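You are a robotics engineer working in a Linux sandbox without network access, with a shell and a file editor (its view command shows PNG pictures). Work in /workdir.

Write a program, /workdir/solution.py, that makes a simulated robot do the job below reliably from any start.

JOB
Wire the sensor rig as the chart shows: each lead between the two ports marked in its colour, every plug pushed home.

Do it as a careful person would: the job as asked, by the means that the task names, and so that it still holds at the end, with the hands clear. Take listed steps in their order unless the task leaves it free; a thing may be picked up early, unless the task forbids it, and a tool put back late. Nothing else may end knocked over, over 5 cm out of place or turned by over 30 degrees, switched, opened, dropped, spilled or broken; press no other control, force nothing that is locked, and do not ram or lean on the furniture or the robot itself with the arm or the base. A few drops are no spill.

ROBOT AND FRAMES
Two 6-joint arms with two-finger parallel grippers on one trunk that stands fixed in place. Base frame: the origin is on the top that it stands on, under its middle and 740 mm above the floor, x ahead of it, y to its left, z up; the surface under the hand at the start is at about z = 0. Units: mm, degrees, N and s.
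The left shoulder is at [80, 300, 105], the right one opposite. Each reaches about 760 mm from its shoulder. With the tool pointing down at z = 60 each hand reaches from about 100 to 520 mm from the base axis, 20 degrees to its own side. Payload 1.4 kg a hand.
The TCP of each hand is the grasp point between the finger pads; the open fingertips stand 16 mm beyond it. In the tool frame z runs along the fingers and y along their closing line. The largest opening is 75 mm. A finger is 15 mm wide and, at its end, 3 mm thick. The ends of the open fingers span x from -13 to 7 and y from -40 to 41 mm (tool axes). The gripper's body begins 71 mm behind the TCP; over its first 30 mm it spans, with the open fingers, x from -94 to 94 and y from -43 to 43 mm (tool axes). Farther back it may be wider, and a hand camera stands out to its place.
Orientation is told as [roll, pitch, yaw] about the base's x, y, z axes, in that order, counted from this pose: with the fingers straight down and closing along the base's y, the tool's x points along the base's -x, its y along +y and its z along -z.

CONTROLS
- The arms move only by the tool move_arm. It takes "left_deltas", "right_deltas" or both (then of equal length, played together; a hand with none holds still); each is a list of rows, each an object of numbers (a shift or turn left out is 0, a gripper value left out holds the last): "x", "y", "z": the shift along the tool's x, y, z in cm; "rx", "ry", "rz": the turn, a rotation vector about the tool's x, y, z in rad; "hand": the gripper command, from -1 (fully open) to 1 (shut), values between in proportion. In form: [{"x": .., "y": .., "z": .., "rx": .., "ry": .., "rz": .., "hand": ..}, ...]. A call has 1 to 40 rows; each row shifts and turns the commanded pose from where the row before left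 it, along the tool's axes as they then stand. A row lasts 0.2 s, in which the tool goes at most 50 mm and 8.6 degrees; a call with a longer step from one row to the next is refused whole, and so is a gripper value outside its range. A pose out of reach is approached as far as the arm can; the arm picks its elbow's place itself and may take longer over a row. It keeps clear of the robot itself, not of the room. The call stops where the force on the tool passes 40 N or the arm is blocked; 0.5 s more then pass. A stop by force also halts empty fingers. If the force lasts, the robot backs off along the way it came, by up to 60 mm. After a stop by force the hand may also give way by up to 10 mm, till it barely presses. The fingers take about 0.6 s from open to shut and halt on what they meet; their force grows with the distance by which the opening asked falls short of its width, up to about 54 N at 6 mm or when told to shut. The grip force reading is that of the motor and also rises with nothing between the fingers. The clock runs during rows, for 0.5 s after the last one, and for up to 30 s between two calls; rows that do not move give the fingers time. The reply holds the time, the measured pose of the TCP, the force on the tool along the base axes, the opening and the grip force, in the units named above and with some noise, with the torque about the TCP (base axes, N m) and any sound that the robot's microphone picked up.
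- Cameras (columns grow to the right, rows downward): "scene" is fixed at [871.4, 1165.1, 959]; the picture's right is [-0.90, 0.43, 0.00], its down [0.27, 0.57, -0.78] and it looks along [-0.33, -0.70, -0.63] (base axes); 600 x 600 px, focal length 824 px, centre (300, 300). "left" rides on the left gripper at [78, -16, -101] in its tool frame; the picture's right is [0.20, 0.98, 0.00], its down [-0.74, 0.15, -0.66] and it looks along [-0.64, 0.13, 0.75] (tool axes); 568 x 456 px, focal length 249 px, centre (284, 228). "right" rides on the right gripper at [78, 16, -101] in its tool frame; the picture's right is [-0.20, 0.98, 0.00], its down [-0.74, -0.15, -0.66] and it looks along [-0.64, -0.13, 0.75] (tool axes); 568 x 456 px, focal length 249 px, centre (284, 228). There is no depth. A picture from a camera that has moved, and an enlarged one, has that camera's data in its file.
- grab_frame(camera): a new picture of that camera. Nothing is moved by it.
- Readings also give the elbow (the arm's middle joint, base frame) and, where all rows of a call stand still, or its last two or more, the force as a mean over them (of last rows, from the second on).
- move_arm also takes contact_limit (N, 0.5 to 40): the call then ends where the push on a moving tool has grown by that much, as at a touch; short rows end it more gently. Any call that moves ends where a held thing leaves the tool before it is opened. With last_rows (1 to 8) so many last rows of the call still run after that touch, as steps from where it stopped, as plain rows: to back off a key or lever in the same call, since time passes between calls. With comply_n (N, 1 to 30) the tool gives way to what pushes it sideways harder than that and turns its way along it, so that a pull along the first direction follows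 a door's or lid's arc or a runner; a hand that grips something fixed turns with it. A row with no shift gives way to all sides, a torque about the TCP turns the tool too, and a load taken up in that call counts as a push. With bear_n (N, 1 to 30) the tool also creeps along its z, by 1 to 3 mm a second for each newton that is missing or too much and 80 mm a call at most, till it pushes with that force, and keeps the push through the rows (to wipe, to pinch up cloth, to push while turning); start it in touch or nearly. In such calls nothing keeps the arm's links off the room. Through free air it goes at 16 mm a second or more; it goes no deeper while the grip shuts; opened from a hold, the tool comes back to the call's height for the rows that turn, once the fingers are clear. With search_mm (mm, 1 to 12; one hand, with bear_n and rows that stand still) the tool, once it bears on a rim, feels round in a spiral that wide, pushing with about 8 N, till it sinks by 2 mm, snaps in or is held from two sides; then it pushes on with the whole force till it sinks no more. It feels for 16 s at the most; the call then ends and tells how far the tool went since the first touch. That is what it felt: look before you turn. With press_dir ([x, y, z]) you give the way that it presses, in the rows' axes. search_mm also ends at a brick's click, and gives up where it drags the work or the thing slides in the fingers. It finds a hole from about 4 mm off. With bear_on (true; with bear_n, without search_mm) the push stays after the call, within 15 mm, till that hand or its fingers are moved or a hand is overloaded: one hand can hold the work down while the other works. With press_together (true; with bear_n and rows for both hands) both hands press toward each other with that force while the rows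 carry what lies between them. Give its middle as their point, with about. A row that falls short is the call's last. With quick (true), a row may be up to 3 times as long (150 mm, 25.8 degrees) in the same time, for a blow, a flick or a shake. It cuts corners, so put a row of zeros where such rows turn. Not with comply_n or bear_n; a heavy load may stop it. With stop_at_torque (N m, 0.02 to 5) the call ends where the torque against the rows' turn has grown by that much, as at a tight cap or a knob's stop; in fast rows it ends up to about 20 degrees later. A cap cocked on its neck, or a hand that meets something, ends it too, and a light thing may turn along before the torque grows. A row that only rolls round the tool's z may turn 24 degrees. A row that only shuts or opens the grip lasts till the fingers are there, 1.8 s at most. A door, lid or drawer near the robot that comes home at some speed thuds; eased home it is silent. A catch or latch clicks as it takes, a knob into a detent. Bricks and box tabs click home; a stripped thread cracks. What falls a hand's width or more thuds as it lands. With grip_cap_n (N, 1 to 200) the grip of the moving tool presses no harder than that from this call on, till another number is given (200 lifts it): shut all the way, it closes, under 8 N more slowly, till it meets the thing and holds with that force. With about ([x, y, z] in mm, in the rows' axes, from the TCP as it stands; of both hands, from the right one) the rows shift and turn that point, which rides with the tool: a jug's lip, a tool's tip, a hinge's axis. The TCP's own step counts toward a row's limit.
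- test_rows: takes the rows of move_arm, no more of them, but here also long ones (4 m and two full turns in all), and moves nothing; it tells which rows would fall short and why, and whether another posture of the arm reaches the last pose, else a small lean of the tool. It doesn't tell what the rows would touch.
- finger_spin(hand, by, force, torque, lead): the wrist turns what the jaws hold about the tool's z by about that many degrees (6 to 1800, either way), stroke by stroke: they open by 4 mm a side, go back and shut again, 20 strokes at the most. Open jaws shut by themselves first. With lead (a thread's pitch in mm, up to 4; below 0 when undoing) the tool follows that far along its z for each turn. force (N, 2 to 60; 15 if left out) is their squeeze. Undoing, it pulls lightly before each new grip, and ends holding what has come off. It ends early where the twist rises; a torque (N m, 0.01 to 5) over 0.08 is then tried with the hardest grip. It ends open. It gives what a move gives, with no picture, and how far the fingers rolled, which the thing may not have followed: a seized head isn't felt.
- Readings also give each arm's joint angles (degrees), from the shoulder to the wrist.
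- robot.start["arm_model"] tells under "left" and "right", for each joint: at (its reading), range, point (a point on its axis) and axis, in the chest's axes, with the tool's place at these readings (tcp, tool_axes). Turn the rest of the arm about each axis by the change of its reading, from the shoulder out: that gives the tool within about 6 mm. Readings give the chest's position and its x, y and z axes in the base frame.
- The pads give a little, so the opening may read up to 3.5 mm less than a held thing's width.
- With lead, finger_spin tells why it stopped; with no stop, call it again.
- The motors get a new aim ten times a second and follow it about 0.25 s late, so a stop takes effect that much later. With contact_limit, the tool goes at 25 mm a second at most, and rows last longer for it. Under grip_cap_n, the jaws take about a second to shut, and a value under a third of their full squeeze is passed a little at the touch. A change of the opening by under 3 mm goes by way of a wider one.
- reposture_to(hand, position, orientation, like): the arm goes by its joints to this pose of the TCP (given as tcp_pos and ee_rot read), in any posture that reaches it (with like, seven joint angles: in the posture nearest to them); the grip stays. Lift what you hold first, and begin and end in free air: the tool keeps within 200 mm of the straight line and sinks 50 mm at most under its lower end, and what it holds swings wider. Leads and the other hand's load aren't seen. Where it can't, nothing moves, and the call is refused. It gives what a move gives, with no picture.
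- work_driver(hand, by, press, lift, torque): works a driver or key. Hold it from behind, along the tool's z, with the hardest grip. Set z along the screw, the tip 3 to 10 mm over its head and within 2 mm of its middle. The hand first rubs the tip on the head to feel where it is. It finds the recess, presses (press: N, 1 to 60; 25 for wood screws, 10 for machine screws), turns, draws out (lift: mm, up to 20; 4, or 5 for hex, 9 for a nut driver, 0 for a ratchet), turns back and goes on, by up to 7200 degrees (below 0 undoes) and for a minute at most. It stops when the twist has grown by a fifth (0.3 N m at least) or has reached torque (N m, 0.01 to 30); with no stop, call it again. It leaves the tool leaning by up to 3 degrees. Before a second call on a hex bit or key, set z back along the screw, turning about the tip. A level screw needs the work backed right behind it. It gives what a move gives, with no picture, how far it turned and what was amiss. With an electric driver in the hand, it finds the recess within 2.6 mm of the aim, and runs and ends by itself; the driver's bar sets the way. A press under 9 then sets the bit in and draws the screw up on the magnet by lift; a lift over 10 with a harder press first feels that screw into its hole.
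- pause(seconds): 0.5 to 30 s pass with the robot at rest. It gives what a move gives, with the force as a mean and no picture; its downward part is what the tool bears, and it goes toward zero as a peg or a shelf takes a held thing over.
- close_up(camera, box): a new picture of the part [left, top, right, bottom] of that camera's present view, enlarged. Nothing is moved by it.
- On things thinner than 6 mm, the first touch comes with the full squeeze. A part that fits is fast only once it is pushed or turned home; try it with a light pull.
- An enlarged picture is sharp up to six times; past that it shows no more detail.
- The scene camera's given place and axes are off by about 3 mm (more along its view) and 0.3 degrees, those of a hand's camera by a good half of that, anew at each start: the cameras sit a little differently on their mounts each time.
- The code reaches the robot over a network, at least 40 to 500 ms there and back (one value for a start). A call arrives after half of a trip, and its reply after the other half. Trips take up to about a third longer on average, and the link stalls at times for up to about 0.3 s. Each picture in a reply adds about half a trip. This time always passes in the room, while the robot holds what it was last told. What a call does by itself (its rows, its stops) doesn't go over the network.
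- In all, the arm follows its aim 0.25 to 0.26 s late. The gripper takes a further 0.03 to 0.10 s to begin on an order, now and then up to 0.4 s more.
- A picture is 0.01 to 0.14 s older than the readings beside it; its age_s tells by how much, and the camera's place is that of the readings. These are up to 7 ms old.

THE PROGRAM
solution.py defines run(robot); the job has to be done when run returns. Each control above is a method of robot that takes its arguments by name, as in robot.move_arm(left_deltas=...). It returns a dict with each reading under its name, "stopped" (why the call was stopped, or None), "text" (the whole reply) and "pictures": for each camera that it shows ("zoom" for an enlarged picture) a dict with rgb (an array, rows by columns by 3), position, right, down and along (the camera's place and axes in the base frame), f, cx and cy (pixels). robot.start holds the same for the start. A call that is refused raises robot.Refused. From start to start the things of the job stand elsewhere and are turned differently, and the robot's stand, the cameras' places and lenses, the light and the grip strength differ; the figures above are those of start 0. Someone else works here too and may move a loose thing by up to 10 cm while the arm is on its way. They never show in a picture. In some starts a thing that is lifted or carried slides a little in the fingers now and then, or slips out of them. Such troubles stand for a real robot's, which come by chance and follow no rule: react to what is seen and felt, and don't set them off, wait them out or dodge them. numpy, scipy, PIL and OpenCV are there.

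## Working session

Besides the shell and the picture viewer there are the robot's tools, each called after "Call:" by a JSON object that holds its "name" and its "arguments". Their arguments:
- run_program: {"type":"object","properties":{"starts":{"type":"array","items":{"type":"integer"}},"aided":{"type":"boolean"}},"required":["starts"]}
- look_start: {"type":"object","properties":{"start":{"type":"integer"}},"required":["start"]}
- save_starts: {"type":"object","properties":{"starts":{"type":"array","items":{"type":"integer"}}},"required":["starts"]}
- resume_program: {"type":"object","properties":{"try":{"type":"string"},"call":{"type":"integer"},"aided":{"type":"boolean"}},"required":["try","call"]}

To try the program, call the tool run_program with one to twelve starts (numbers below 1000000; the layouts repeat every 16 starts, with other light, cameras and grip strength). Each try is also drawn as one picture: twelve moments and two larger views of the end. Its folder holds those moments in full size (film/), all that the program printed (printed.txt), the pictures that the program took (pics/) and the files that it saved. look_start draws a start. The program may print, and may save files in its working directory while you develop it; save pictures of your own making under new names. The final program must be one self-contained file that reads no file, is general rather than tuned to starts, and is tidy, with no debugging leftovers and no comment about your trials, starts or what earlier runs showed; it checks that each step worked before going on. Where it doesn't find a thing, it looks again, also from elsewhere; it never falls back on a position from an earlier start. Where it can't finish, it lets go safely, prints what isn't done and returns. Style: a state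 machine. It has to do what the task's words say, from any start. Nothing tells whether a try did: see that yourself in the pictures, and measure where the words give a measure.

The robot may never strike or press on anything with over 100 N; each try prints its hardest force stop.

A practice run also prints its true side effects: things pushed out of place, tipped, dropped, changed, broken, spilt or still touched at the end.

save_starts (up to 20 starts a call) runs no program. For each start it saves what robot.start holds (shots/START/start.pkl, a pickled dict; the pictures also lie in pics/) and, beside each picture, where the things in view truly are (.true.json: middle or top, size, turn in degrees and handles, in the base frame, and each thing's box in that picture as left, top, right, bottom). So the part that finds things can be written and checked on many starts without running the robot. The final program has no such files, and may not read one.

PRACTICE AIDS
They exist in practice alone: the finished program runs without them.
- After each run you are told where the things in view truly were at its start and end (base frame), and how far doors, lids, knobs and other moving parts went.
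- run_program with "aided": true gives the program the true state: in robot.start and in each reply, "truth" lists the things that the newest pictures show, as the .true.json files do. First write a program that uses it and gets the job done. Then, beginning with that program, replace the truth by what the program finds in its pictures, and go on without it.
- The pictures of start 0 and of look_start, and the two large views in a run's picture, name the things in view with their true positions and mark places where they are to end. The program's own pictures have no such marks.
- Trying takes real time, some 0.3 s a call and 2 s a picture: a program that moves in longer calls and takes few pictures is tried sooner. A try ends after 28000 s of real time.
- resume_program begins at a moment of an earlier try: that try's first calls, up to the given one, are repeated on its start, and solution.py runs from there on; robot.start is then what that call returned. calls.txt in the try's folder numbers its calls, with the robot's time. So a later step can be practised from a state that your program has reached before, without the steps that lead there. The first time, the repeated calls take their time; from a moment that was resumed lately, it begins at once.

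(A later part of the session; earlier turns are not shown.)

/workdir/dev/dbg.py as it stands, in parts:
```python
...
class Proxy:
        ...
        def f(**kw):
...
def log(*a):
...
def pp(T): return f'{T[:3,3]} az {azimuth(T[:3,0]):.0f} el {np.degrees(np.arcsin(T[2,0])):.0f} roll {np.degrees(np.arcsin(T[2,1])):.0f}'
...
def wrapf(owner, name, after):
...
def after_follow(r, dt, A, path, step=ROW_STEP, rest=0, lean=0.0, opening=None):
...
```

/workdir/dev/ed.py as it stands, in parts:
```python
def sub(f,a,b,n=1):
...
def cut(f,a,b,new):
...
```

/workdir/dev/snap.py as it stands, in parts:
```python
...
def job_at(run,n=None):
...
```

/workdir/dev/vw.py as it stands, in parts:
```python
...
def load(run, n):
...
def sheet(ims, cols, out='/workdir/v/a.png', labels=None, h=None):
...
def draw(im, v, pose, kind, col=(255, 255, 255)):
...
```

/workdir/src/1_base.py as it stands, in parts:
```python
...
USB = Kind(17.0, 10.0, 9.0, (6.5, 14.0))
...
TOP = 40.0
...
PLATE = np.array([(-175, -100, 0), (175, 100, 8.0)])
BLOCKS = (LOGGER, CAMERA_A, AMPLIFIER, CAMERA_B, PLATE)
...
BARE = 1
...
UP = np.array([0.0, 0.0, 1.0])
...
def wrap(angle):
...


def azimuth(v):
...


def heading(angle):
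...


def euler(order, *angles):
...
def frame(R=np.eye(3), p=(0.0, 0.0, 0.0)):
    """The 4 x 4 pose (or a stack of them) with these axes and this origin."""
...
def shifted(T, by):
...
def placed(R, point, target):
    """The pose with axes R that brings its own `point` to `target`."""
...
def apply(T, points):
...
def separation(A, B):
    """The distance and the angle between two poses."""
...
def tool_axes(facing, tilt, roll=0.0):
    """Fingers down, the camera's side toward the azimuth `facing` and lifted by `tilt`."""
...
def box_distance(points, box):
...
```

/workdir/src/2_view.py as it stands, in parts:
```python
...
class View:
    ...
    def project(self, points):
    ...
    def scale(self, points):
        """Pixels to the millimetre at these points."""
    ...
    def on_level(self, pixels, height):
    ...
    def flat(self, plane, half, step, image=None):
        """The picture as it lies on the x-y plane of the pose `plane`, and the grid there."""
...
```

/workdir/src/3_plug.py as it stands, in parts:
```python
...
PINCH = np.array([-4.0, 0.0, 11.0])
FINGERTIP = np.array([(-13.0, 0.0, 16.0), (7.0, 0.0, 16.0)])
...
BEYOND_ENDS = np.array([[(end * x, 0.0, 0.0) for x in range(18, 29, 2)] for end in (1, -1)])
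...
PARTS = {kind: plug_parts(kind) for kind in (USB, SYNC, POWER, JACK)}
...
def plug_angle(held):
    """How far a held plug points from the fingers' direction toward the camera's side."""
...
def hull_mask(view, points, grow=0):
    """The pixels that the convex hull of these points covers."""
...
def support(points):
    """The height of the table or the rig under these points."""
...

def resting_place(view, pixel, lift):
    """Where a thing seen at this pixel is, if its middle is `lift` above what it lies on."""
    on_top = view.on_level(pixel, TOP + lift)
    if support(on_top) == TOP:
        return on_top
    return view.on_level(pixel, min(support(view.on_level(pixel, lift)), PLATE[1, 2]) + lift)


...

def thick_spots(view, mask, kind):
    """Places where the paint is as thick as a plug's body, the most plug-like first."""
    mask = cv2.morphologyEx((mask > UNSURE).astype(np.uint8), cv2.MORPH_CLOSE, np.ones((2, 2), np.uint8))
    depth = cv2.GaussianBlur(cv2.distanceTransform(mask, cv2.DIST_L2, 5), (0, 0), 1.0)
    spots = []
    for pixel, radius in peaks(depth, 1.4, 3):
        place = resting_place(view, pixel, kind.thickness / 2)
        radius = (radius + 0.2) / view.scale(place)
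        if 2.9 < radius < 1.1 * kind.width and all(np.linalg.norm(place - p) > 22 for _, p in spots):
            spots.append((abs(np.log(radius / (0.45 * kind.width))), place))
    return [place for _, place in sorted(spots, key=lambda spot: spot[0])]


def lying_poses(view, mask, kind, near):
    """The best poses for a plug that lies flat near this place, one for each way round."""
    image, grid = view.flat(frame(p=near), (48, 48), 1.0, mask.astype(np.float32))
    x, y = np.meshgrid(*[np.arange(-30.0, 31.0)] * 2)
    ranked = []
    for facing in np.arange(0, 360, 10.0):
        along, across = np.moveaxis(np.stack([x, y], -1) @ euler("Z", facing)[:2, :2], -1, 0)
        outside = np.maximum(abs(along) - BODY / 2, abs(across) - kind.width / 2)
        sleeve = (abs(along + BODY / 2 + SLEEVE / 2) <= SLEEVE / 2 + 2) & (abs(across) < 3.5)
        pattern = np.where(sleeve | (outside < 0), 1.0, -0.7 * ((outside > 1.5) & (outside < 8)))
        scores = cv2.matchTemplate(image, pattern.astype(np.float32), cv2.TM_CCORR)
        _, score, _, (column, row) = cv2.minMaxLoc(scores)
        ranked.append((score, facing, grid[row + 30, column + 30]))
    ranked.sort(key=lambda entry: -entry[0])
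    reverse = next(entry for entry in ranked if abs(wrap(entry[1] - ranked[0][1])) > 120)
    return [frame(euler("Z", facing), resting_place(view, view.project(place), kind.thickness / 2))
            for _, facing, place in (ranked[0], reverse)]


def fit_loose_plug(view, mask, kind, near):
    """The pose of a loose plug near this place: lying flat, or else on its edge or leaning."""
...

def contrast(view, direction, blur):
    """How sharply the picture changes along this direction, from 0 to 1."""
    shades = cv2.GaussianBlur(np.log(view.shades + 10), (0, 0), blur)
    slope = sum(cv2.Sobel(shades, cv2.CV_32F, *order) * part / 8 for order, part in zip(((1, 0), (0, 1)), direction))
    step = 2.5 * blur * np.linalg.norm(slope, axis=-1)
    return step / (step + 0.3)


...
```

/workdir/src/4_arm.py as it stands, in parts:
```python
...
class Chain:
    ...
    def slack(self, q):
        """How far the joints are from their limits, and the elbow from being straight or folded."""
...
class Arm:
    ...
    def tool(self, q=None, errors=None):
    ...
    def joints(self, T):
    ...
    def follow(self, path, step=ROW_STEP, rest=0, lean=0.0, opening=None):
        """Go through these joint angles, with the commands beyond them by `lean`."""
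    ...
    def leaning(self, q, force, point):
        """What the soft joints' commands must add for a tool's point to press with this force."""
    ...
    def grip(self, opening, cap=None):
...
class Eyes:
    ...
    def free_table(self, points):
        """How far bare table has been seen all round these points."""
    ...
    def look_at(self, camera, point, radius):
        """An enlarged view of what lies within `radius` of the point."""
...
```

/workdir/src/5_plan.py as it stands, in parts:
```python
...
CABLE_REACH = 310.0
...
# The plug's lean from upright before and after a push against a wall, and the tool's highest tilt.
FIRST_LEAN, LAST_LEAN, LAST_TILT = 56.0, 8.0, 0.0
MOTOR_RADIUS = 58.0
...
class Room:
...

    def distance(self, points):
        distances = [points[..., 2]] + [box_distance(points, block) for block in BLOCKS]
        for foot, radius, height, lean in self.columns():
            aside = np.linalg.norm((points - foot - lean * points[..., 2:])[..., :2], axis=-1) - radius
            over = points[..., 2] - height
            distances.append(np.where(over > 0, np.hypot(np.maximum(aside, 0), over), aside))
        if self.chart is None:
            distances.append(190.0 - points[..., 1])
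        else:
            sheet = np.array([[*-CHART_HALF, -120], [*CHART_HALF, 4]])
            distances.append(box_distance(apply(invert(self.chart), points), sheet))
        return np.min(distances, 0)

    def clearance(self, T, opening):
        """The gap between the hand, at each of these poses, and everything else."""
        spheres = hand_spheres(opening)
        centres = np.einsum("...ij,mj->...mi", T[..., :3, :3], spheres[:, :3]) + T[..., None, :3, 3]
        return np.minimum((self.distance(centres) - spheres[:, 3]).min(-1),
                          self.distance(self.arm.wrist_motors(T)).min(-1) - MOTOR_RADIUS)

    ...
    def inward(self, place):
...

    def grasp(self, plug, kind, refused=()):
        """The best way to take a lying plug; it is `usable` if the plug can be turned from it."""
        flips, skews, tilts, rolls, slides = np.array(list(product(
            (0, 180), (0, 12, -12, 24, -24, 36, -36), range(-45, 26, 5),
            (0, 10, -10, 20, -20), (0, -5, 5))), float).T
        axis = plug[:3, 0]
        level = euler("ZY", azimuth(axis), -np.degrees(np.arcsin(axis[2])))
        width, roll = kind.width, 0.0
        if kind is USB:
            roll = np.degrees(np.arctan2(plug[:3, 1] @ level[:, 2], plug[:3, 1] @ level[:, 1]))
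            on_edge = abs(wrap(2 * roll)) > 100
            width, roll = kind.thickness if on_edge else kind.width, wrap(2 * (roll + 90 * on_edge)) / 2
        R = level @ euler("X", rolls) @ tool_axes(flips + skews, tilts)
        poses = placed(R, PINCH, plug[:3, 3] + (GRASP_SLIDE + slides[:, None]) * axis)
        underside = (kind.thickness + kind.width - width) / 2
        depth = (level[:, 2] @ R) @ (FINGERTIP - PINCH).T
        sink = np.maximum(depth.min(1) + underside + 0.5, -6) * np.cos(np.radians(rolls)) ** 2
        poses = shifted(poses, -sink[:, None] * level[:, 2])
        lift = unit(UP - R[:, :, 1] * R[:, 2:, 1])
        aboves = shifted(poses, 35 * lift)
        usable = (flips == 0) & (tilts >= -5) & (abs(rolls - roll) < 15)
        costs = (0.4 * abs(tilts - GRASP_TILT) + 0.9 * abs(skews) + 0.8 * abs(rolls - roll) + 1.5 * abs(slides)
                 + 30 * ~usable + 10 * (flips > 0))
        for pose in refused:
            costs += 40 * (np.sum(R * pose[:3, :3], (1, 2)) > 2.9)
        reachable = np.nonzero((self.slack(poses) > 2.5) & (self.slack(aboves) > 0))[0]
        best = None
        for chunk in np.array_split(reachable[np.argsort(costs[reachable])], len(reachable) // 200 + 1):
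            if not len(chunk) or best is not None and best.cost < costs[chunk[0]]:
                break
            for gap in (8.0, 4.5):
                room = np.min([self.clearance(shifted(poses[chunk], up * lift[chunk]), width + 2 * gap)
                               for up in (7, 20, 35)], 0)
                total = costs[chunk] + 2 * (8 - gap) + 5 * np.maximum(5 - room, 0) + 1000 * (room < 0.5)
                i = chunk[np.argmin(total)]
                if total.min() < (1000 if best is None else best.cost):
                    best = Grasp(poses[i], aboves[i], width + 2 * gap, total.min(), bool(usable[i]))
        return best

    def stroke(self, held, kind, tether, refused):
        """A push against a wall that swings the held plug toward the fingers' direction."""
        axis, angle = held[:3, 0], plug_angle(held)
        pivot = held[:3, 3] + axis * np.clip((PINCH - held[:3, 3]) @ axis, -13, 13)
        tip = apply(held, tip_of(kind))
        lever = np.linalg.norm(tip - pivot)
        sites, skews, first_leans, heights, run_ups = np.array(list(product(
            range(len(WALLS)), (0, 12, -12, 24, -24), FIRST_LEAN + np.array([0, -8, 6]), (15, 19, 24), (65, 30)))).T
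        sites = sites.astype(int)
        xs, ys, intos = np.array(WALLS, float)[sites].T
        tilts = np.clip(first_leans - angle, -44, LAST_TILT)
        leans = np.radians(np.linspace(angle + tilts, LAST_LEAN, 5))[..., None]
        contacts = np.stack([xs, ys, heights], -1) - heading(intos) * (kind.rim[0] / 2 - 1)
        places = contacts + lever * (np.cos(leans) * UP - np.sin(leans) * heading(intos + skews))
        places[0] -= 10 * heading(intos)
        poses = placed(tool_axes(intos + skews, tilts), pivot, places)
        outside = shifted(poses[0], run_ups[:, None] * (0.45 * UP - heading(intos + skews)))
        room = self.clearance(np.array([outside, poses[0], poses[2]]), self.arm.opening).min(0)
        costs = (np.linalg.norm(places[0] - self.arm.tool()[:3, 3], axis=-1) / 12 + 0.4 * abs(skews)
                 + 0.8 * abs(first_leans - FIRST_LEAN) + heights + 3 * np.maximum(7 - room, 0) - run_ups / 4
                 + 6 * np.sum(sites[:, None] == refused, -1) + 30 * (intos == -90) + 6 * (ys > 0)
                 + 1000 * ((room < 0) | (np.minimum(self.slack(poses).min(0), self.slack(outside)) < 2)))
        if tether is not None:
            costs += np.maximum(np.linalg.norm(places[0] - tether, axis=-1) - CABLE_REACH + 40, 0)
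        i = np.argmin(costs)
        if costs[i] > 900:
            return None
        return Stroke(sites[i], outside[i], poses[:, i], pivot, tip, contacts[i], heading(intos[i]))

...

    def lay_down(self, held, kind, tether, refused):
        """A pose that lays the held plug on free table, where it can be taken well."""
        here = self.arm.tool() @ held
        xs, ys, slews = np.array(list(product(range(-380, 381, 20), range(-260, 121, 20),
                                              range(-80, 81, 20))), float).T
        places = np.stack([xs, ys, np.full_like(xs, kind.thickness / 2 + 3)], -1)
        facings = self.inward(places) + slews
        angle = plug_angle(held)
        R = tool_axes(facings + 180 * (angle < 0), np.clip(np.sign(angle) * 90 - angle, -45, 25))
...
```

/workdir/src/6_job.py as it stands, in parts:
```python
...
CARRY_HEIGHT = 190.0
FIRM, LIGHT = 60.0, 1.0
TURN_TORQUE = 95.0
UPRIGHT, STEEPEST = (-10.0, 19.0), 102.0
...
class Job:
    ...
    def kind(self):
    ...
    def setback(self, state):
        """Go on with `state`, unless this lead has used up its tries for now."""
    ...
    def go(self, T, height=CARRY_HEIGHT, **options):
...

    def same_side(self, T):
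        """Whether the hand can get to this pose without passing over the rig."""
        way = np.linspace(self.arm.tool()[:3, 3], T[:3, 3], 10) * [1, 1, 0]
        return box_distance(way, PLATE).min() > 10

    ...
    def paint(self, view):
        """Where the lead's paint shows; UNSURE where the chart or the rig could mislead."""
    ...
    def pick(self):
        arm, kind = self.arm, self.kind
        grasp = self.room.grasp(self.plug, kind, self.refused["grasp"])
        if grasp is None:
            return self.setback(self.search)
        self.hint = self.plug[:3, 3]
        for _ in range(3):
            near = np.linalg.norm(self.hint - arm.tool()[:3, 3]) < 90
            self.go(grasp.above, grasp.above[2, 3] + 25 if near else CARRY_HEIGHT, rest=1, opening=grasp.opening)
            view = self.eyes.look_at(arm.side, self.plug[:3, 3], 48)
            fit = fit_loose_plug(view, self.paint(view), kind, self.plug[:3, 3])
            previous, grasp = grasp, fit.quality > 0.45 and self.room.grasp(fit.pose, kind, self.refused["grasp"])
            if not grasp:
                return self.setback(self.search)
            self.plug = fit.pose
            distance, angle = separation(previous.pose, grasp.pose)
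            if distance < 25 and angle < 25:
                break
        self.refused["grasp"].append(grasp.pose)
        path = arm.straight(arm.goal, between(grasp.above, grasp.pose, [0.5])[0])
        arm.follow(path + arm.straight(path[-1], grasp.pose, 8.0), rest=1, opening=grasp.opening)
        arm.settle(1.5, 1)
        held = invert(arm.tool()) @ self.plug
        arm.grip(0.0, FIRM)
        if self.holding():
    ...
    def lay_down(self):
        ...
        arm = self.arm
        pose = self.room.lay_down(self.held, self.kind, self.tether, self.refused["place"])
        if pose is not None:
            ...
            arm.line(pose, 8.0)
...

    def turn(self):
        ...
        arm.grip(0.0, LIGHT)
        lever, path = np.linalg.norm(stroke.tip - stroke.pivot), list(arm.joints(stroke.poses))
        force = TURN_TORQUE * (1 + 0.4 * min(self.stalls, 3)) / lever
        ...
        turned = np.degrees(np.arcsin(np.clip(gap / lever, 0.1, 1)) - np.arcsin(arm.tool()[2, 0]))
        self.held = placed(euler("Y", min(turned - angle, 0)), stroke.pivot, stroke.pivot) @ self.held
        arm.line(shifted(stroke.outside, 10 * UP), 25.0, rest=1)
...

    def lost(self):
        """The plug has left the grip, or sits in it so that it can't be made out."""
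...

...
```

```bash
cd /workdir; cat dev/dbg.py; cat dev/sm.sh dev/lg.sh mk.sh; cat dev/snap.py dev/ed.py dev/vw.py; ls runs | tail -20; df -h /workdir | tail -1
```

```text
# ======================= development wrapper (never part of the final file)
import pickle, os, time, traceback, json
np.set_printoptions(precision=1, suppress=True, linewidth=200)
CFG = json.load(open('/workdir/dev/cfg.json'))
START = os.path.basename(os.getcwd()).split('start')[-1]
CFG.update(CFG.get('by', {}).get(START, {}))
class Proxy:
    def __init__(s, robot, n=0):
        s._r, s.n, s.t, s.truth, s.Refused = robot, n, 0, None, robot.Refused
        s.start = robot.start
    def __getattr__(s, name):
        def f(**kw):
            s.n += 1
            r = getattr(s._r, name)(**kw); s.t = r.get('time_s', s.t)
            if r.get('truth'): s.truth = r['truth']
            if r.get('heard'): log('  heard', r['heard'])
            if r.get('stopped'): log('  STOPPED', r['stopped'].split('; the commanded')[0].replace('stopped in ', '').replace(' (left hand)', ''))
            for k in r:
                if 'out of reach' in k: log('  SHORT', k, r[k])
            return r
        return f
LOG = open('log.txt', 'w'); PX = None; JOB = None; NV = [0]; MOVES = []
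def log(*a):
    LOG.write(f'[{PX.n:4d} {PX.t:6.1f}] ' + ' '.join(f'{x:.2f}' if isinstance(x, float) else str(x) for x in a) + '\n'); LOG.flush()
def pp(T): return f'{T[:3,3]} az {azimuth(T[:3,0]):.0f} el {np.degrees(np.arcsin(T[2,0])):.0f} roll {np.degrees(np.arcsin(T[2,1])):.0f}'
def truth_near(T):
    if not PX.truth: return ''
    c = apply(T, [(JOB.kind.tip - 10) / 2, 0, 0]); B = JOB.arm.base()
    things = PX.truth['things'] if isinstance(PX.truth, dict) else PX.truth
    ts = [t for t in things if t['name'] == JOB.colour + ' plug' and 'centre' in t]
    if not ts: return 'T none'
    t = min(ts, key=lambda t: np.linalg.norm(apply(B, t['centre']) - c))
    return f"T dz {c[2] - t['centre'][2]:.1f} dxy {(c - apply(B, t['centre']))[:2].round()} tilt {np.degrees(np.arccos(-T[2, 0])):.1f}/{t.get('tilt')}"
def wrapf(owner, name, after):
    f = owner[name] if isinstance(owner, dict) else getattr(owner, name)
    def g(*a, **k):
        t = time.process_time(); r = f(*a, **k); after(r, time.process_time() - t, *a, **k); return r
    if isinstance(owner, dict): owner[name] = g
    else: setattr(owner, name, g)
def save_view(v, dt, eyes, cam, *a):
    v.n = PX.n; os.makedirs('v', exist_ok=True); A = eyes.arm
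    pickle.dump(dict(png=cv2.imencode('.png', v.rgb, [cv2.IMWRITE_PNG_COMPRESSION, 1])[1], pose=v.pose, focal=v.focal, centre=v.centre, cam=cam, tool=A.tool(), q=A.q, opening=A.opening,
                     colour=JOB.colour, port=JOB.port, held=JOB.held, standing=dict(JOB.room.standing), chart=JOB.room.chart, base=A.base(), truth=PX.truth), open(f'v/{PX.n:04d}.pkl', 'wb'))
wrapf(Eyes, 'look', save_view); wrapf(Eyes, 'look_at', save_view)
G = globals()
wrapf(G, 'fit_loose_plug', lambda r, dt, v, m, k, near: log(f'  loose v{v.n} q {r.quality:.2f}', pp(r.pose), f'({dt:.1f}s)', truth_near(r.pose)))
wrapf(G, 'fit_held_plug', lambda r, dt, v, m, k, *a: log(f'  held v{v.n} q {r.quality:.2f} phi {plug_angle(a[1]):.0f}>{plug_angle(r.pose):.1f} c', r.pose[:3, 3], 'tip', apply(r.pose, tip_of(k)), 'o', JOB.arm.opening, f'({dt:.1f}s)', truth_near(JOB.arm.tool() @ r.pose)))
wrapf(G, 'thick_spots', lambda r, dt, v, m, k: log(f'  spots v{v.n}', [p[:2].round().astype(int).tolist() for p in r][:8]))
wrapf(G, 'find_ports', lambda r, dt, v, reach: log(f'  ports {len(r)} reach {reach} miss', np.round(max([np.linalg.norm(v.on_level(u, TOP) - PORTS[p]) for p, u in r.items()] or [0]), 1), f'({dt:.1f}s)'))
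wrapf(G, 'read_chart', lambda r, dt, v, g: log('  chart', r, pp(g)))
wrapf(G, 'port_sightings', lambda r, dt, v, p, reach: JOB.held is not None and log('  port', [(np.round(a - PORTS[p], 1)[:2].tolist(), round(b, 2)) for a, b in r]))
wrapf(Arm, 'learn', lambda r, dt, a, v, px: log('  learn', a.errors.round(2).tolist(), f'({dt:.1f}s)'))
wrapf(Room, 'grasp', lambda r, dt, *a: log('  grasp', r and (pp(r.pose), r.opening, round(r.cost), r.usable).__repr__(), f'({dt:.1f}s)'))
wrapf(Room, 'stroke', lambda r, dt, *a: log('  stroke', r and (WALLS[r.site], float(r.contact[2]), round(np.linalg.norm(r.tip - r.pivot)), pp(r.poses[0])).__repr__(), f'({dt:.1f}s)'))
wrapf(Room, 'lay_down', lambda r, dt, *a: log('  laydown', None if r is None else pp(r), f'({dt:.1f}s)'))
def after_follow(r, dt, A, path, step=ROW_STEP, rest=0, lean=0.0, opening=None):
    T, W = A.tool(), A.tool(path[-1]); MOVES.append((PX.n, np.array(path), A.trim.copy(), np.array(lean), A.q.copy(), r, rest))
    extra = '' if JOB.held is None else f"tip {apply(T @ JOB.held, tip_of(JOB.kind))}"
    log('    move', pp(W), 'err', T[:3, 3] - W[:3, 3], f'{separation(T, W)[1]:.1f}deg', 'LEAN' if np.any(lean) else '', 'o', A.opening, extra)
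wrapf(Arm, 'follow', after_follow)
for nm in ('seek', 'press'): wrapf(Arm, nm, lambda r, dt, A, *a, nm=nm: log('    ' + nm, a, r, 'tip', apply(A.tool() @ JOB.held, tip_of(JOB.kind)) - PORTS[JOB.port]))
wrapf(Arm, 'grip', lambda r, dt, A, o, cap=None: log('    grip', o, cap, '->', A.opening))
def snapshot(job, name):
    d = lambda o, skip: {k: v for k, v in o.__dict__.items() if k not in skip}
    os.makedirs('st', exist_ok=True)
    pickle.dump(dict(state=name, job=d(job, ('robot', 'arm', 'eyes', 'room', 'sounds')), arm=d(job.arm, ('robot', 'sounds', 'chain')), eyes=d(job.eyes, ('robot', 'arm', 'first')), room=d(job.room, ('arm',))), open(f'st/{PX.n:04d}.pkl', 'wb'))
def run(robot):
    global PX, JOB
    cv2.setNumThreads(1)
    PX = Proxy(robot); res = None
    if 'arm_model' not in robot.start or CFG.get('resume'):
        res = CFG['resume']; PX.start = pickle.load(open(f'/workdir/{res[0]}/start.pkl', 'rb')); PX.n = res[1]
    pickle.dump(dict(PX.start), open('start.pkl', 'wb'))
    JOB = job = Job(PX); state = job.prepare
    if res:
        k = max(int(f[:4]) for f in os.listdir(f'/workdir/{res[0]}/st') if int(f[:4]) <= res[1])
        S = pickle.load(open(f'/workdir/{res[0]}/st/{k:04d}.pkl', 'rb'))
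        for key, o in dict(job=job, arm=job.arm, eyes=job.eyes, room=job.room).items(): o.__dict__.update(S[key])
        if k != res[1]: job.arm.note(robot.start); job.arm.aim, job.arm.goal = job.arm.read, job.arm.q
        state = getattr(job, CFG.get('state') or S['state'])
    if CFG.get('order'): ORDER[:] = CFG['order']
    G.update(CFG.get('set', {}))
    log(os.getcwd())
    if CFG.get('exp'):
        try: exec(open('/workdir/dev/' + CFG['exp']).read(), dict(G, job=job, arm=job.arm, robot=PX, PX=PX))
        except Exception: print(traceback.format_exc()[-900:])
        return
    t0 = time.time(); seq = []; n0 = len(job.room.standing); tt = None
    try:
        while state is not None:
            name = state.__name__; snapshot(job, name); tt = PX.t if tt is None or tt == 0 else tt
            log('STATE', name, job.colour, job.port); seq.append(name if name != 'choose' else '|')
            if name == 'choose' and CFG.get('survey') and job.room.standing and len(job.room.standing) % CFG['survey'] == 0:
                try:
                    for sl in (-60, 0, 60):
                        job.arm.grip(75.) if sl == -60 else None
                        if job.visit((0, -10, 70), distance=380, slew=sl, tilt=-25, lowest=215): log('  survey', sl, PX.n + 1, pp(job.arm.tool())); job.eyes.look('left')
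                except Blocked: log('survey blocked')
            if name == 'choose' and CFG.get('film', True) and job.room.standing:
                v = job.eyes.look_at('scene', np.array([0, -30., 0]), 300); cv2.imwrite(f'film_{PX.n:04d}.jpg', v.rgb[..., ::-1])
            if name == CFG.get('stop') or len(job.room.standing) - n0 >= CFG.get('plugs', 99) and name == 'choose' and job.open_ports() or PX.t - tt > CFG.get('time', 1e9): break
            state = job.step(state)
    except Exception:
        log(traceback.format_exc()); print(traceback.format_exc()[-700:])
    pickle.dump(MOVES, open('moves.pkl', 'wb'))
    print(f'plugs {len(job.room.standing)} setbacks {job.setbacks} sim {PX.t:.0f}s real {time.time() - t0:.0f}s cpu {time.process_time():.0f}s')
#!/bin/bash
# compact story of a run: sm.sh 30_1 [from to]
/workdir/dev/lg.sh $1 ${2:-20} ${3:-99999} 'learn|ports|spots|  grasp|grip|move|chart|survey|STOPPED row|  port ' | python3 -c "
import sys,re
out=[]
for l in sys.stdin:
    m=re.match(r'\[(\d+) ([\d.]+)\] (.*)',l.strip())
    if not m: out.append(l.strip()); continue
    n,t,r=m.groups()
    if r.startswith('STATE'):
        s=r.split()
        if s[1]=='choose': out.append('\n')
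        elif s[1] in('search',): out.append(f'\n@{n} {t[:-2]}s SEARCH {s[2]} {s[3]}')
        elif s[1] not in ('turn','push','release'): out.append(f'@{n}{s[1].upper()}')
    elif r.startswith('loose'):
        m=re.match(r'loose v(\d+) q (\S+) \[(\S+) (\S+) (\S+)\] az (\S+) el (\S+) roll (\S+)',r); g=m.groups(); out.append(f'L{g[0]}:{g[1][1:]}({float(g[2]):.0f},{float(g[3]):.0f},{float(g[4]):.0f};{g[5]}' + (f' e{g[6]}' if abs(int(g[6]))>6 else '') + (f' r{g[7]}' if abs(int(g[7]))>8 else '')+')')
    elif r.startswith('held'):
        m=re.match(r'held v(\d+) q (\S+) phi (\S+)>(\S+) c \[(\S+) (\S+) (\S+)\].*?(?:tilt (\S+))?$',r); g=m.groups(); out.append(f'H{g[0]}:'+(f'q{g[1]} ' if float(g[1])<0.8 else '')+f'{g[2]}>{float(g[3]):.0f}c{float(g[4]):.0f},{float(g[6]):.0f}'+(f'[{g[7]}]' if g[7] and '-t' in sys.argv else ''))
    elif r.startswith('stroke'):
        m=re.match(r'stroke \(\((\S+), (\S+), \S+\), (\S+), .* az (\S+) el (\S+)',r); out.append('W(%s,%s;%s,%s)'%(m[1],m[2],m[4],m[5]) if m else 'W-none')
    elif r.startswith('laydown'):
        m=re.match(r'laydown \[(\S+) (\S+) \S+ az (\S+)',r); out.append(f'->({float(m[1]):.0f},{float(m[2]):.0f};{m[3]})' if m else '->none')
    elif r.startswith('heard'): out.append('*'+r[6:]+'*')
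    elif r.startswith(('seek','press')): out.append(r.split()[0]+re.search(r'tip (.*)',r)[1])
    else: out.append('!'+r[:110]+'!')
print(re.sub(r'\n\s*\n','\n',' '.join(out)))
" $4
#!/bin/bash
# lg.sh run_start from to [pattern to drop]
r=$(printf "/workdir/runs/%03d_start%s" ${1%_*} ${1#*_})
awk -v a=${2:-0} -v b=${3:-99999} '{n=substr($0,2,4)+0} n>=a && n<=b' $r/log.txt | grep -vE "${4:-^XXX}" | sed -E 's/ +/ /g; s/\[ /[/g; s/ \]/]/g' | cut -c1-170
#!/bin/bash
# mk.sh '<json cfg>'  : development build ;  mk.sh final : the final file
cd /workdir
if [ "$1" = final ]; then cat src/[0-9]*.py > solution.py; else echo "${1:-{\}}" > dev/cfg.json; cat src/[0-9]*.py dev/dbg.py > solution.py; fi
python3 -m py_compile solution.py && echo built
"""load a snapshot into a Job on a kinematic stand-in for the robot"""
from vw import *
import time
class Fake:
    class Refused(Exception): pass
    def __init__(s,start): s.start=start; s.job=None; s.n=0
    def move_arm(s,left_deltas=None,**k):
        A=s.job.arm; s.n+=1
        for r in left_deltas:
            assert np.linalg.norm([r.get(a,0) for a in 'xyz'])<=5 and np.linalg.norm([r.get(a,0) for a in ('rx','ry','rz')])<=0.1501
        T=A.aim
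        return dict(stopped=None,left_tcp_pos=T[:3,3],left_ee_rot=Rotation.from_matrix(T[:3,:3]@TOOL_DOWN).as_euler('xyz',degrees=True),left_opening=A.opening,left_contact_force=[0,0,0],text='')
def pp(T): return f'{T[:3,3].round()} az {azimuth(T[:3,0]):.0f} el {np.degrees(np.arcsin(T[2,0])):.0f} roll {np.degrees(np.arcsin(T[2,1])):.0f}'
def snaps(run): return sorted(int(os.path.basename(f)[:4]) for f in glob.glob(rd(run)+'/st/*.pkl'))
def job_at(run,n=None):
    n=snaps(run)[-1] if n is None else n
    F=Fake(pickle.load(open(rd(run)+'/start.pkl','rb'))); job=F.job=Job(F)
    S=pickle.load(open(f'{rd(run)}/st/{n:04d}.pkl','rb'))
    for k,o in dict(job=job,arm=job.arm,eyes=job.eyes,room=job.room).items(): o.__dict__.update(S[k])
    job.name=S['state']; return job
def sub(f,a,b,n=1):
    f={'B':'1_base','V':'2_view','P':'3_plug','A':'4_arm','R':'5_plan','J':'6_job'}.get(f,f); f=f if '/' in f else f'/workdir/src/{f}.py'
    s=open(f).read(); assert s.count(a)>=1,(f,a); open(f,'w').write(s.replace(a,b) if n==0 else s.replace(a,b,n))
def cut(f,a,b,new):
    f={'B':'1_base','V':'2_view','P':'3_plug','A':'4_arm','R':'5_plan','J':'6_job'}.get(f,f); f=f if '/' in f else f'/workdir/src/{f}.py'
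    s=open(f).read(); i=s.index(a); k=s.index(b,i) if b else len(s); open(f,'w').write(s[:i]+new+s[k:])
"""helpers: load the program's source and saved views"""
import glob, pickle, os, sys, cv2, numpy as np
np.set_printoptions(precision=2, suppress=True, linewidth=200)
exec(''.join(open(f).read() for f in sorted(glob.glob('/workdir/src/[0-9]*.py'))))
def rd(run):
    if os.path.isdir(run): return run
    a, b = run.split('_'); return f'/workdir/runs/{int(a):03d}_start{b}'
def load(run, n):
    d = pickle.load(open(f'{rd(run)}/v/{n:04d}.pkl', 'rb'))
    v = View(cv2.imdecode(d['png'], 1), d['pose'], d['focal'], d['centre']); v.d = d; v.n = n
    return v
def numbers(run): return sorted(int(os.path.basename(f)[:4]) for f in glob.glob(rd(run) + '/v/*.pkl'))
def sheet(ims, cols, out='/workdir/v/a.png', labels=None, h=None):
    if h: ims = [cv2.resize(i, None, fx=h / i.shape[0], fy=h / i.shape[0], interpolation=cv2.INTER_AREA) for i in ims]
    H = max(i.shape[0] for i in ims); W = max(i.shape[1] for i in ims); rows = (len(ims) + cols - 1) // cols
    M = np.zeros((rows * H, cols * W, 3), np.uint8)
    for k, i in enumerate(ims):
        i = np.ascontiguousarray(i if i.ndim == 3 else cv2.cvtColor(i, cv2.COLOR_GRAY2RGB))
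        if labels: cv2.putText(i, str(labels[k]), (4, 14), 0, 0.5, (0, 0, 0), 3); cv2.putText(i, str(labels[k]), (4, 14), 0, 0.5, (255, 255, 0), 1)
        M[k // cols * H:k // cols * H + i.shape[0], k % cols * W:k % cols * W + i.shape[1]] = i
    cv2.imwrite(out, M[..., ::-1])
def draw(im, v, pose, kind, col=(255, 255, 255)):
    for part in PARTS[kind]:
        hull = cv2.convexHull((v.project(apply(pose, part)) * 16).astype(np.int32)); cv2.polylines(im, [hull], True, col, 1, cv2.LINE_AA, 4)
    t = v.project(apply(pose, [[15, 0, 0], tip_of(kind)])) * 16; cv2.line(im, tuple(t[0].astype(int)), tuple(t[1].astype(int)), col, 1, cv2.LINE_AA, 4)
if __name__ == '__main__':
    # vw.py cols height run:n,n,n run:n-m ...
    cols, h = int(sys.argv[1]), int(sys.argv[2]); ims, labels = [], []
    for a in sys.argv[3:]:
        run, ns = a.split(':'); al = numbers(run)
        for part in ns.split(','):
            sel = [n for n in al if int(part.split('-')[0]) <= n <= int(part.split('-')[-1])]
            for n in sel:
                v = load(run, n); im = v.rgb.copy(); ims.append(im); labels.append(f'{run}:{n}')
    sheet(ims, cols, labels=labels, h=h)
025_start0
025_start1
025_start2
025_start5
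026_start0
026_start1
026_start2
026_start5
027_start1
028_start1
029_start0
029_start1
029_start2
029_start5
030_start1
030_start2
030_start3
030_start4
030_start5
030_start6
/dev/vda        252G  3.4G   78G   5% /
```

```bash
cd /workdir; for s in 1 2 3 4 5 6; do echo "== $s"; dev/sm.sh 30_$s | cut -c1-1500; done
```

```text
== 1

@22 46s SEARCH red 2 L24:.97(-236,71,6;5) L25:.97(-240,111,6;5) @25PICK L27:.95(-241,113,5;5) @31LAY_DOWN ->(-196,-142;-25) @35PICK L37:.94(-198,-140,5;-34) H42:85>85c2,12 W(-153,-78;0,-29) H49:49>37c-0,15 W(-153,-66;24,0) H58:5>-12c-7,18 @58LAY_DOWN ->none @60PICK L62:.16(-200,-66,6;-113) 
@62 114s SEARCH red 2 L65:.94(-197,-44,5;-34) @65PICK L67:.92(-197,-42,5;-35) H72:90>89c2,11 W(-153,-66;0,-33) H79:52>43c1,12 W(-153,-66;12,0) H86:19>20c0,11 W(-153,-78;0,0) H94:14>16c-1,11 @94LINE_UP H96:16>16c-1,12 *snap* seek[1.4 2.1 -9.1] 
@102 180s SEARCH red 2 L104:.96(-211,21,6;123) @104PICK L106:.87(-213,22,5;122) @110LAY_DOWN ->(-238,-129;77) @114PICK L116:.88(-243,-138,5;-163) L118:.88(-244,-139,6;-162) 
@123 216s SEARCH red 2 L126:.80(-242,-137,6;-165) @126PICK L128:.86(-244,-138,5;-166) 
@133 235s SEARCH red 2 L136:.87(-244,-140,6;-164) @136PICK L138:.88(-244,-138,5;-165) 
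@143 253s SEARCH red 2 L146:.88(-247,-136,6;-165) @146PICK L148:.67(-246,-134,6;-167) 
@153 270s SEARCH red 2
== 2
L20:.95(-264,119,6;17) L21:.94(-253,81,6;16) @21PICK L23:.72(-267,121,6;16) L25:.93(-268,120,6;16) L27:.73(-266,122,6;16) !SHORT left hand out of reach, approached as far as the arm can row 10 (row 10: joint 6 at its end (1 is at the! @28BACK_OFF 
@31 82s SEARCH red 2 L34:.88(-267,120,5;18) @34PICK L36:.72(-267,121,6;16) @40LAY_DOWN ->(-220,-95;91) @44PICK L46:.85(-212,-107,10;-120 e-16) L48:.76(-212,-104,5;-117) H53:85>82c2,12 W(-153,-78;0,-26) H62:42>21c3,10 W(-153,-78;0,0) H69:5>10c2,10 @69LINE_UP H71:10>10c2,10 *snap* seek[2.8 1. -9.1] 
@78 184s SEARCH red 8 L80:.77(-288,25,6;-175) @80PICK L82:.81(-288,25,6;-175) H87:84>84c-2,13 W(-153,-66;0,-28) H96:40>43c-4,16 W(-153,-66;0,0) @100BACK_OFF @103LOST 
@104 235s SEARCH red 8 L107:.97(-243,-88,6;-75) @107PICK L109:.95(-245,-89,5;-74) H114:91>90c4,13 W(-153,-78;0,-34) H123:50>44c1,15
== 3

@22 45s SEARCH green 4 L24:.82(255,-132,8;-175) @24PICK L26:.89(254,-114,8;-178) H31:95>95c1,8 W(153,-78;180,-39) H38:47>40c2,7 W(153,-78;180,0) H45:7>4c5,4 @45LINE_UP H47:4>4c6,3 *snap* seek[-3. -0.5 -28.5] 
@53 102s SEARCH green 4 L55:.96(203,-180,7;-67) @55PICK L57:.91(202,-166,8;-67) H61:80>81c4,11 W(153,-78;180,-25) H68:34>31c1,12 W(153,-78;180,0) H75:9>13c-1,13 @75LINE_UP H77:13>13c-1,13 seek[-2.4 -0.1 -17.9] press[-2.9 1.5 -18.1] @84LINE_UP H86:13>12c-1,12 *snap* seek[-3.4 -0.4 -27.7] 

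== 4
L20:.94(-306,-55,5;-20) L21:.96(-312,-85,5;-13) @21PICK L23:.95(-305,-55,4;-21) @26LAY_DOWN ->(-240,-120;-24) @30PICK L32:.90(-243,-126,8;-20 r28) H37:85>86c1,17 W(-153,-78;0,-30) H46:34>42c-9,24 W(-153,-78;12,0) @50BACK_OFF @53LOST 
@54 104s SEARCH blue 6 L57:.61(-159,-91,49;-3 e-19) @57PICK L59:.54(-157,-84,49;-3 e-17 r-19) 
@64 122s SEARCH blue 6 L67:.69(-163,-94,50;-2 e-22) @67PICK L69:.52(-159,-83,48;-3 e-12 r19) 
@74 139s SEARCH blue 6 L77:.69(-164,-92,47;-2 e-23 r27) @77PICK L79:.29(-194,-82,9;-14 r89) 
@79 148s SEARCH blue 6 L82:.70(-163,-93,50;-2 e-19 r-26) @82PICK L84:.20(-210,-104,8;-134 r89) 
@84 158s SEARCH blue 6 L87:.69(-165,-93,47;-2 e-24 r25) @87PICK L89:.22(-192,-85,5;-17) 
@89 168s SEARCH blue 6 L92:.69(-164,-92,47;-2 e-23 r26) @92PICK L94:.27(-192,-82,9;-13 r88) 
@94 178s SEARCH blue 6 L97:.68(-164,-93,48;-3 e-19 r-26) @97PICK L99:.22(-206,-101,8;-135 r89) 
@99 189s SEARCH blue 6 L102:.68(-164,-94,49;-3 e-19) @102PICK L104:.55(-159,-84,49;-3 e-10 r-41) L106:.46(-158,-75,42;6 e13 r18) L108:.65(-168,-84,46;-2 e-14) 
@112 216s SEARCH blue 6 L115:.68(-163,-93,50;-3 e-18 r-27) @115PICK L117:.16(-207,-102,8;42 r88) 
@117 225s SEARCH blue 6 L120:.67(-165,-93,47;-2 e-22 r25) @120PICK L122:.22(-195,-83,5;-20) @122PUT_ASIDE 
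@122 235s SEARCH red 2 L124:.96(-276,108,6;30) L125:.96(-296,143,6;29) @125PICK L127:.92(-300,142,5;31) @131LAY_DOWN ->(-218,-81;-31) @135PICK L137:.97(-218,-88,18;-37) H142:85>89c4,14 W(-153,-78;0,-33) H151:48>53c-2,23
== 5
L20:.96(202,-139,7;-169) L21:.96(210,-178,7;-169) @21PICK L23:.96(201,-138,8;-169) @27LAY_DOWN ->(214,-22;-161) @31PICK L33:.75(221,-21,8;-178) H38:85>82c4,9 W(153,-66;-168,-26) H46:32>24c5,7 W(153,-66;180,0) H54:4>6c4,7 @54LINE_UP H56:6>6c5,6 *snap* seek[-2.7 1.4 -28.3] 
@62 119s SEARCH green 4 L64:.22(216,-166,7;-59) L67:.17(51,-42,15;-162) L68:.18(132,20,15;56) L69:.19(48,-38,15;-177) L72:.94(216,-167,8;-59) @72PICK L74:.97(217,-166,8;-60) H79:85>85c2,11 W(153,-66;180,-29) H86:39>36c2,10 W(153,-66;180,0) H93:12>17c-1,11 @93LINE_UP H95:17>20c-2,11 *snap* seek[-3.2 1.6 -29.5] 

== 6
L20:.96(254,123,6;163) L21:.96(261,157,6;166) L22:.19(449,95,6;-48) @22PICK L24:.88(261,159,7;166) H29:85>84c1,12 W(149,72;180,-28) H36:49>39c1,9 W(149,72;180,0) H44:14>3c3,6 @44LINE_UP H46:3>2c4,4 *snap* seek[-2.5 1.1 -10.6] 
@52 100s SEARCH orange 11 L56:.30(242,3,6;124) L57:.37(220,63,5;112) L58:.33(206,83,7;-48) L59:.38(193,86,14;164 e31) L62:.35(121,28,14;-60) L63:.90(281,59,6;36) @63PICK L65:.82(281,55,6;36) H70:85>81c10,12 W(153,-66;180,-25) H77:41>36c7,15 W(153,-66;180,0) H84:10>14c3,15 @84LINE_UP H86:14>14c3,15 *snap* seek[-2.6 0.3 -10.] 
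```

View /workdir/start0/pics/000_scene.png

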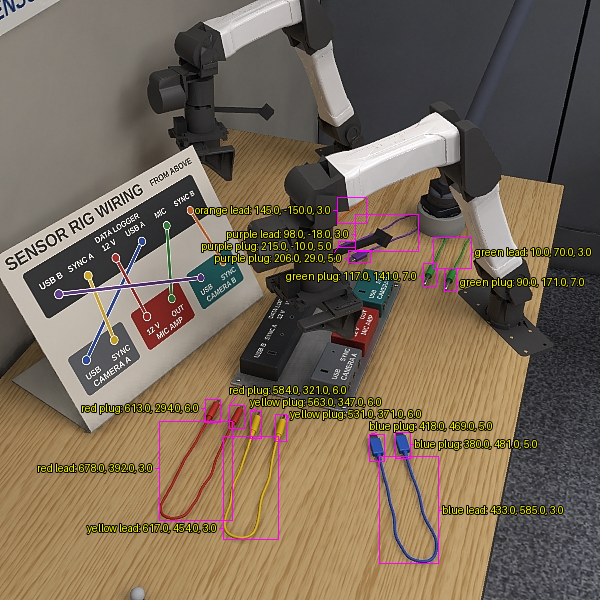

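```bash
cd /workdir; cp -r src src_030; cd dev; cat > /tmp/e1.py <<'EOF'
from ed import *
# ---- depth hypotheses
cut('P','def resting_place(','def thick_spots(','''def resting_places(view, pixel, lift):
    """Where a thing seen at this pixel may be, if its middle is `lift` above what it lies on."""
    low = view.on_level(pixel, min(support(view.on_level(pixel, lift)), PLATE[1, 2]) + lift)
    on_top = view.on_level(pixel, TOP + lift)
    sight = np.linspace(on_top, low, 12)
    if support(on_top) < TOP:
        return [low]
    return [on_top] if np.any(sight[:, 2] < support(sight)) else [low, on_top]


def lowered(view, pose, kind):
    """The pose moved along the line of sight to the nearest place where the plug rests on something."""
    shares = np.arange(-0.3, 0.12, 0.002)
    shifts = shares[:, None] * (pose[:3, 3] - view.pose[:3, 3])
    points = apply(pose, np.vstack([part[::3] for part in PARTS[kind]])) + shifts[:, None]
    sunk = np.max([-points[..., 2]] + [-1.5 - box_distance(points, block) for block in BLOCKS[:-1]]
                  + [-box_distance(points, PLATE)], 0).max(-1) > 0
    landings = np.nonzero(sunk[1:] & ~sunk[:-1])[0]
    return shifted(pose, shifts[landings[np.argmin(abs(shares[landings]))]]) if len(landings) else pose


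''')
sub('P','place = resting_place(view, pixel, kind.thickness / 2)','place = resting_places(view, pixel, kind.thickness / 2)[0]')
sub('P','''    return [frame(euler("Z", facing), resting_place(view, view.project(place), kind.thickness / 2))
            for _, facing, place in (ranked[0], reverse)]''','''    return [frame(euler("Z", facing), middle) for _, facing, place in (ranked[0], reverse)
            for middle in resting_places(view, view.project(place), kind.thickness / 2)]''')
sub('P','''def contrast(''','''def clutter(view, plug, kind):
    """Points of cables and of other plugs close beside this plug."""
    mask = view.labels > BARE
    for part in (*PARTS[kind], BEYOND_ENDS[1] - [8, 0, 0]):
        mask &= ~hull_mask(view, apply(plug, part), (1.5 + 3 * (len(part) < 8)) * view.scale(plug[:3, 3]))
    image, grid = view.flat(frame(p=plug[:3, 3]), (44, 44), 2.0, mask.astype(np.float32))
    return grid[image > 0.5]


def contrast(''')
# ---- room
sub('R','''    def distance(self, points):
        distances = [points[..., 2]] + [box_distance(points, block) for block in BLOCKS]''','''    def distance(self, points, blocks=BLOCKS):
        distances = [points[..., 2]] + [box_distance(points, block) for block in blocks]''')
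sub('R','def clearance(self, T, opening):','def clearance(self, T, opening, blocks=BLOCKS):')
sub('R','(self.distance(centres) - spheres[:, 3])','(self.distance(centres, blocks) - spheres[:, 3])')
sub('R','def grasp(self, plug, kind, refused=()):','def grasp(self, plug, kind, refused=(), beside=np.zeros((0, 3)), like=None):')
sub('R','depth.min(1) + underside + 0.5, -6)','depth.min(1) + underside + 2.0, -6)')
sub('R','''        reachable = np.nonzero(''','''        if like is not None:
            costs += 12 * (np.sum(R * like[:3, :3], (1, 2)) < 2.8)
        reachable = np.nonzero(''')
sub('R','''                               for up in (7, 20, 35)], 0)
                total = costs[chunk] + 2 * (8 - gap) + 5 * np.maximum(5 - room, 0) + 1000 * (room < 0.5)''','''                               for up in (8.5, 20, 35)], 0)
                x, y, _ = np.moveaxis((beside - poses[chunk, None, :3, 3]) @ R[chunk], -1, 0)
                swept = np.sum((abs(x + 3) < 12) & (abs(y) < width / 2 + gap + 3), -1)
                total = (costs[chunk] + 2 * (8 - gap) + 5 * np.maximum(5 - room, 0) + 1000 * (room < 0.5)
                         + np.minimum(1.5 * swept, 60))''')
sub('R','FIRST_LEAN + np.array([0, -8, 6]), (15, 19, 24), (65, 30)))).T','FIRST_LEAN + np.array([0, -8, 6]), (14, 18), (65, 30)))).T')
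sub('R','''        room = self.clearance(np.array([outside, poses[0], poses[2]]), self.arm.opening).min(0)''','''        room = np.minimum(self.clearance(np.array([outside, poses[0]]), self.arm.opening).min(0),
                          self.clearance(poses[2::2], self.arm.opening, ()).min(0))''')
sub('R','+ heights + 3 *','+ 2 * heights + 3 *')
sub('R','FIRST_LEAN, LAST_LEAN, LAST_TILT = 56.0, 8.0, 0.0','FIRST_LEAN, LAST_LEAN, LAST_TILT = 56.0, 9.0, 0.0')
cut('R','    def lay_down(',None,'''    def lay_down(self, held, kind, tether, refused, free_table):
        """A pose that lays the held plug on free table, where it can be taken well."""
        here, angle = self.arm.tool() @ held, plug_angle(held)
        level = np.clip(np.sign(angle) * 90 - angle, -45, 25)
        xs, ys, slews, tilts = np.array(list(product(range(-380, 381, 20), range(-260, 121, 20), range(-100, 101, 20),
                                                     np.unique([level, min(level, -5), level / 2]))), float).T
        places = np.stack([xs, ys, np.full_like(xs, kind.thickness / 2 + 3)], -1)
        facings = self.inward(places) + slews
        poses = placed(tool_axes(facings + 180 * (angle < 0), tilts), held[:3, 3], places)
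        lowest = poses[:, 2:3, :3] @ np.vstack([FINGERTIP, *(apply(held, part) for part in PARTS[kind])]).T
        poses = shifted(poses, (1 - lowest.min(-1) - poses[:, 2:3, 3]) * UP)
        retakes = [placed(tool_axes(facings + slip, 0.0), PINCH, places) for slip in (-12, 12)]
        ways = places - here[:3, 3]
        costs = (np.linalg.norm(ways, axis=1) / 10 + abs(wrap(facings - azimuth(here[:3, 0]))) / 5
                 + abs(wrap(facings - azimuth(ways))) / 10 + abs(slews) / 8 + abs(tilts - level) / 2
                 + np.maximum(45 - free_table(places + 8 * heading(facings)), 0))
        for place in refused:
            costs += 30 * (np.linalg.norm(places - place, axis=1) < 50)
        if tether is not None:
            spans = np.linalg.norm(places - tether, axis=1)
            costs += (np.maximum(spans - CABLE_REACH + 20, 0) + np.maximum(260 - spans, 0) / 4
                      + abs(wrap(facings - azimuth(places - tether))) / 3)
        good = (self.slack(poses) > 3) & (self.slack(retakes[0]) > 3) & (self.slack(retakes[1]) > 3)
        good &= (box_distance(places, PLATE) > 40) & (self.distance(places + 60 * UP) > 55)
        for i in np.nonzero(good)[0][np.argsort(costs[good])][:300]:
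            if min(self.clearance(shifted(T[i], 12 * UP), 30.0) for T in (poses, *retakes)) > 6:
                return poses[i]
        return None


''')
# ---- job
sub('J','TURN_TORQUE = 95.0','''# The torque (N mm) with which a turn begins, and the most that it may take.
FIRST_TORQUE, MOST_TORQUE = 50.0, 170.0
# How stiffly the arm pushes sideways (N/mm), and how far the pushing hand lags behind its reading.
SIDE_STIFFNESS, HAND_LAG = 0.17, 2.5''')
cut('J','''        lever, path = np.linalg.norm(stroke.tip''','''        self.held = placed(euler("Y", min(turned''','''        turned = self.push_over(stroke)
        arm.grip(0.0, FIRM)
''')
sub('J','''    def lost(self):''','''    def push_over(self, stroke):
        """Push harder and harder until the stroke's end is reached; returns the plug's likely angle."""
        arm, lever = self.arm, np.linalg.norm(stroke.tip - stroke.pivot)
        path, force = list(arm.joints(stroke.poses)), FIRST_TORQUE / lever
        leans = np.array([share * arm.leaning(q, stroke.push, stroke.tip) for share, q in zip((0, 1, 1, 1, 1), path)])
        for _ in range(5):
            arm.follow(path, 6.0, rest=1, lean=force * leans)
            gap = (stroke.contact - apply(arm.tool(), stroke.pivot)) @ stroke.push + HAND_LAG
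            lack = gap - lever * np.sin(np.radians(LAST_LEAN))
            if lack < 2.5 or force * lever >= MOST_TORQUE:
                break
            path, leans, force = path[-1:], leans[-1:], force + SIDE_STIFFNESS * (lack + 1)
        return np.degrees(np.arcsin(np.clip(gap / lever, 0, 1)) - np.arcsin(arm.tool()[2, 0]))

    def lost(self):''')
sub('J','self.tether, self.refused["place"])','self.tether, self.refused["place"], self.eyes.free_table)')
cut('J','''        for _ in range(3):
            near =''','''        self.refused["grasp"].append(grasp.pose)
        path''','''        for _ in range(3):
            self.hover(grasp)
            view = self.eyes.look_at(arm.side, self.plug[:3, 3], 52)
            fit = fit_loose_plug(view, self.paint(view), kind, self.plug[:3, 3])
            previous, self.plug = grasp, fit.pose
            grasp = fit.quality > 0.45 and self.room.grasp(self.plug, kind, self.refused["grasp"],
                                                           clutter(view, self.plug, kind), grasp.pose)
            if not grasp:
                return self.setback(self.search)
            distance, angle = separation(previous.pose, grasp.pose)
            if distance < 25 and angle < 25:
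                break
        else:
            self.hover(grasp)
''')
sub('J','''    def same_side(''','''    def hover(self, grasp):
        near = separation(grasp.above, self.arm.tool())[0] < 90
        self.go(grasp.above, grasp.above[2, 3] + 25 if near else CARRY_HEIGHT, rest=1, opening=grasp.opening)

    def same_side(''')
sub('/workdir/dev/dbg.py',"def after_follow(","wrapf(Job, 'push_over', lambda r, dt, j, s: log('  over', round(r), 'lever', round(np.linalg.norm(s.tip - s.pivot)), 'gap', round((s.contact - apply(j.arm.tool(), s.pivot)) @ s.push, 1), 'el', round(np.degrees(np.arcsin(j.arm.tool()[2, 0])), 1)))\ndef after_follow(")
EOF
python3 /tmp/e1.py; sed -i "s/'learn|ports|/'learn|  over|ports|/" sm.sh
cat > /tmp/t1.py <<'EOF'
from snap import *
run='30_4'; job=job_at(run,54)
ims=[]
for n in (57,59,67,69,79,84,104,106,108):
    v=load(run,n); m=job.paint(v); sp=thick_spots(v,m,USB)
    t=time.time(); f=fit_loose_plug(v,m,USB,sp[0]); print(n,np.round(sp),round(f.quality,2),pp(f.pose),round(time.time()-t,1))
    im=v.rgb.copy(); draw(im,v,f.pose,USB)
    for p in v.project(clutter(v,f.pose,USB)): cv2.circle(im,tuple(p.astype(int)),2,(255,0,255),-1)
    ims.append(im)
sheet(ims,3,h=330)
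EOF
cp /tmp/t1.py t1.py; python3 t1.py
```

```text
57 [[-191.  -81.    5.]] 0.63 [-161.  -90.   46.] az -2 el -24 roll 40 0.9Traceback (most recent call last):
  File "/tmp/e1.py", line 1, in <module>
    from ed import *
ModuleNotFoundError: No module named 'ed'
Traceback (most recent call last):
  File "/workdir/dev/t1.py", line 8, in <module>
    for p in v.project(clutter(v,f.pose,USB)): cv2.circle(im,tuple(p.astype(int)),2,(255,0,255),-1)
                       ^^^^^^^
NameError: name 'clutter' is not defined
```

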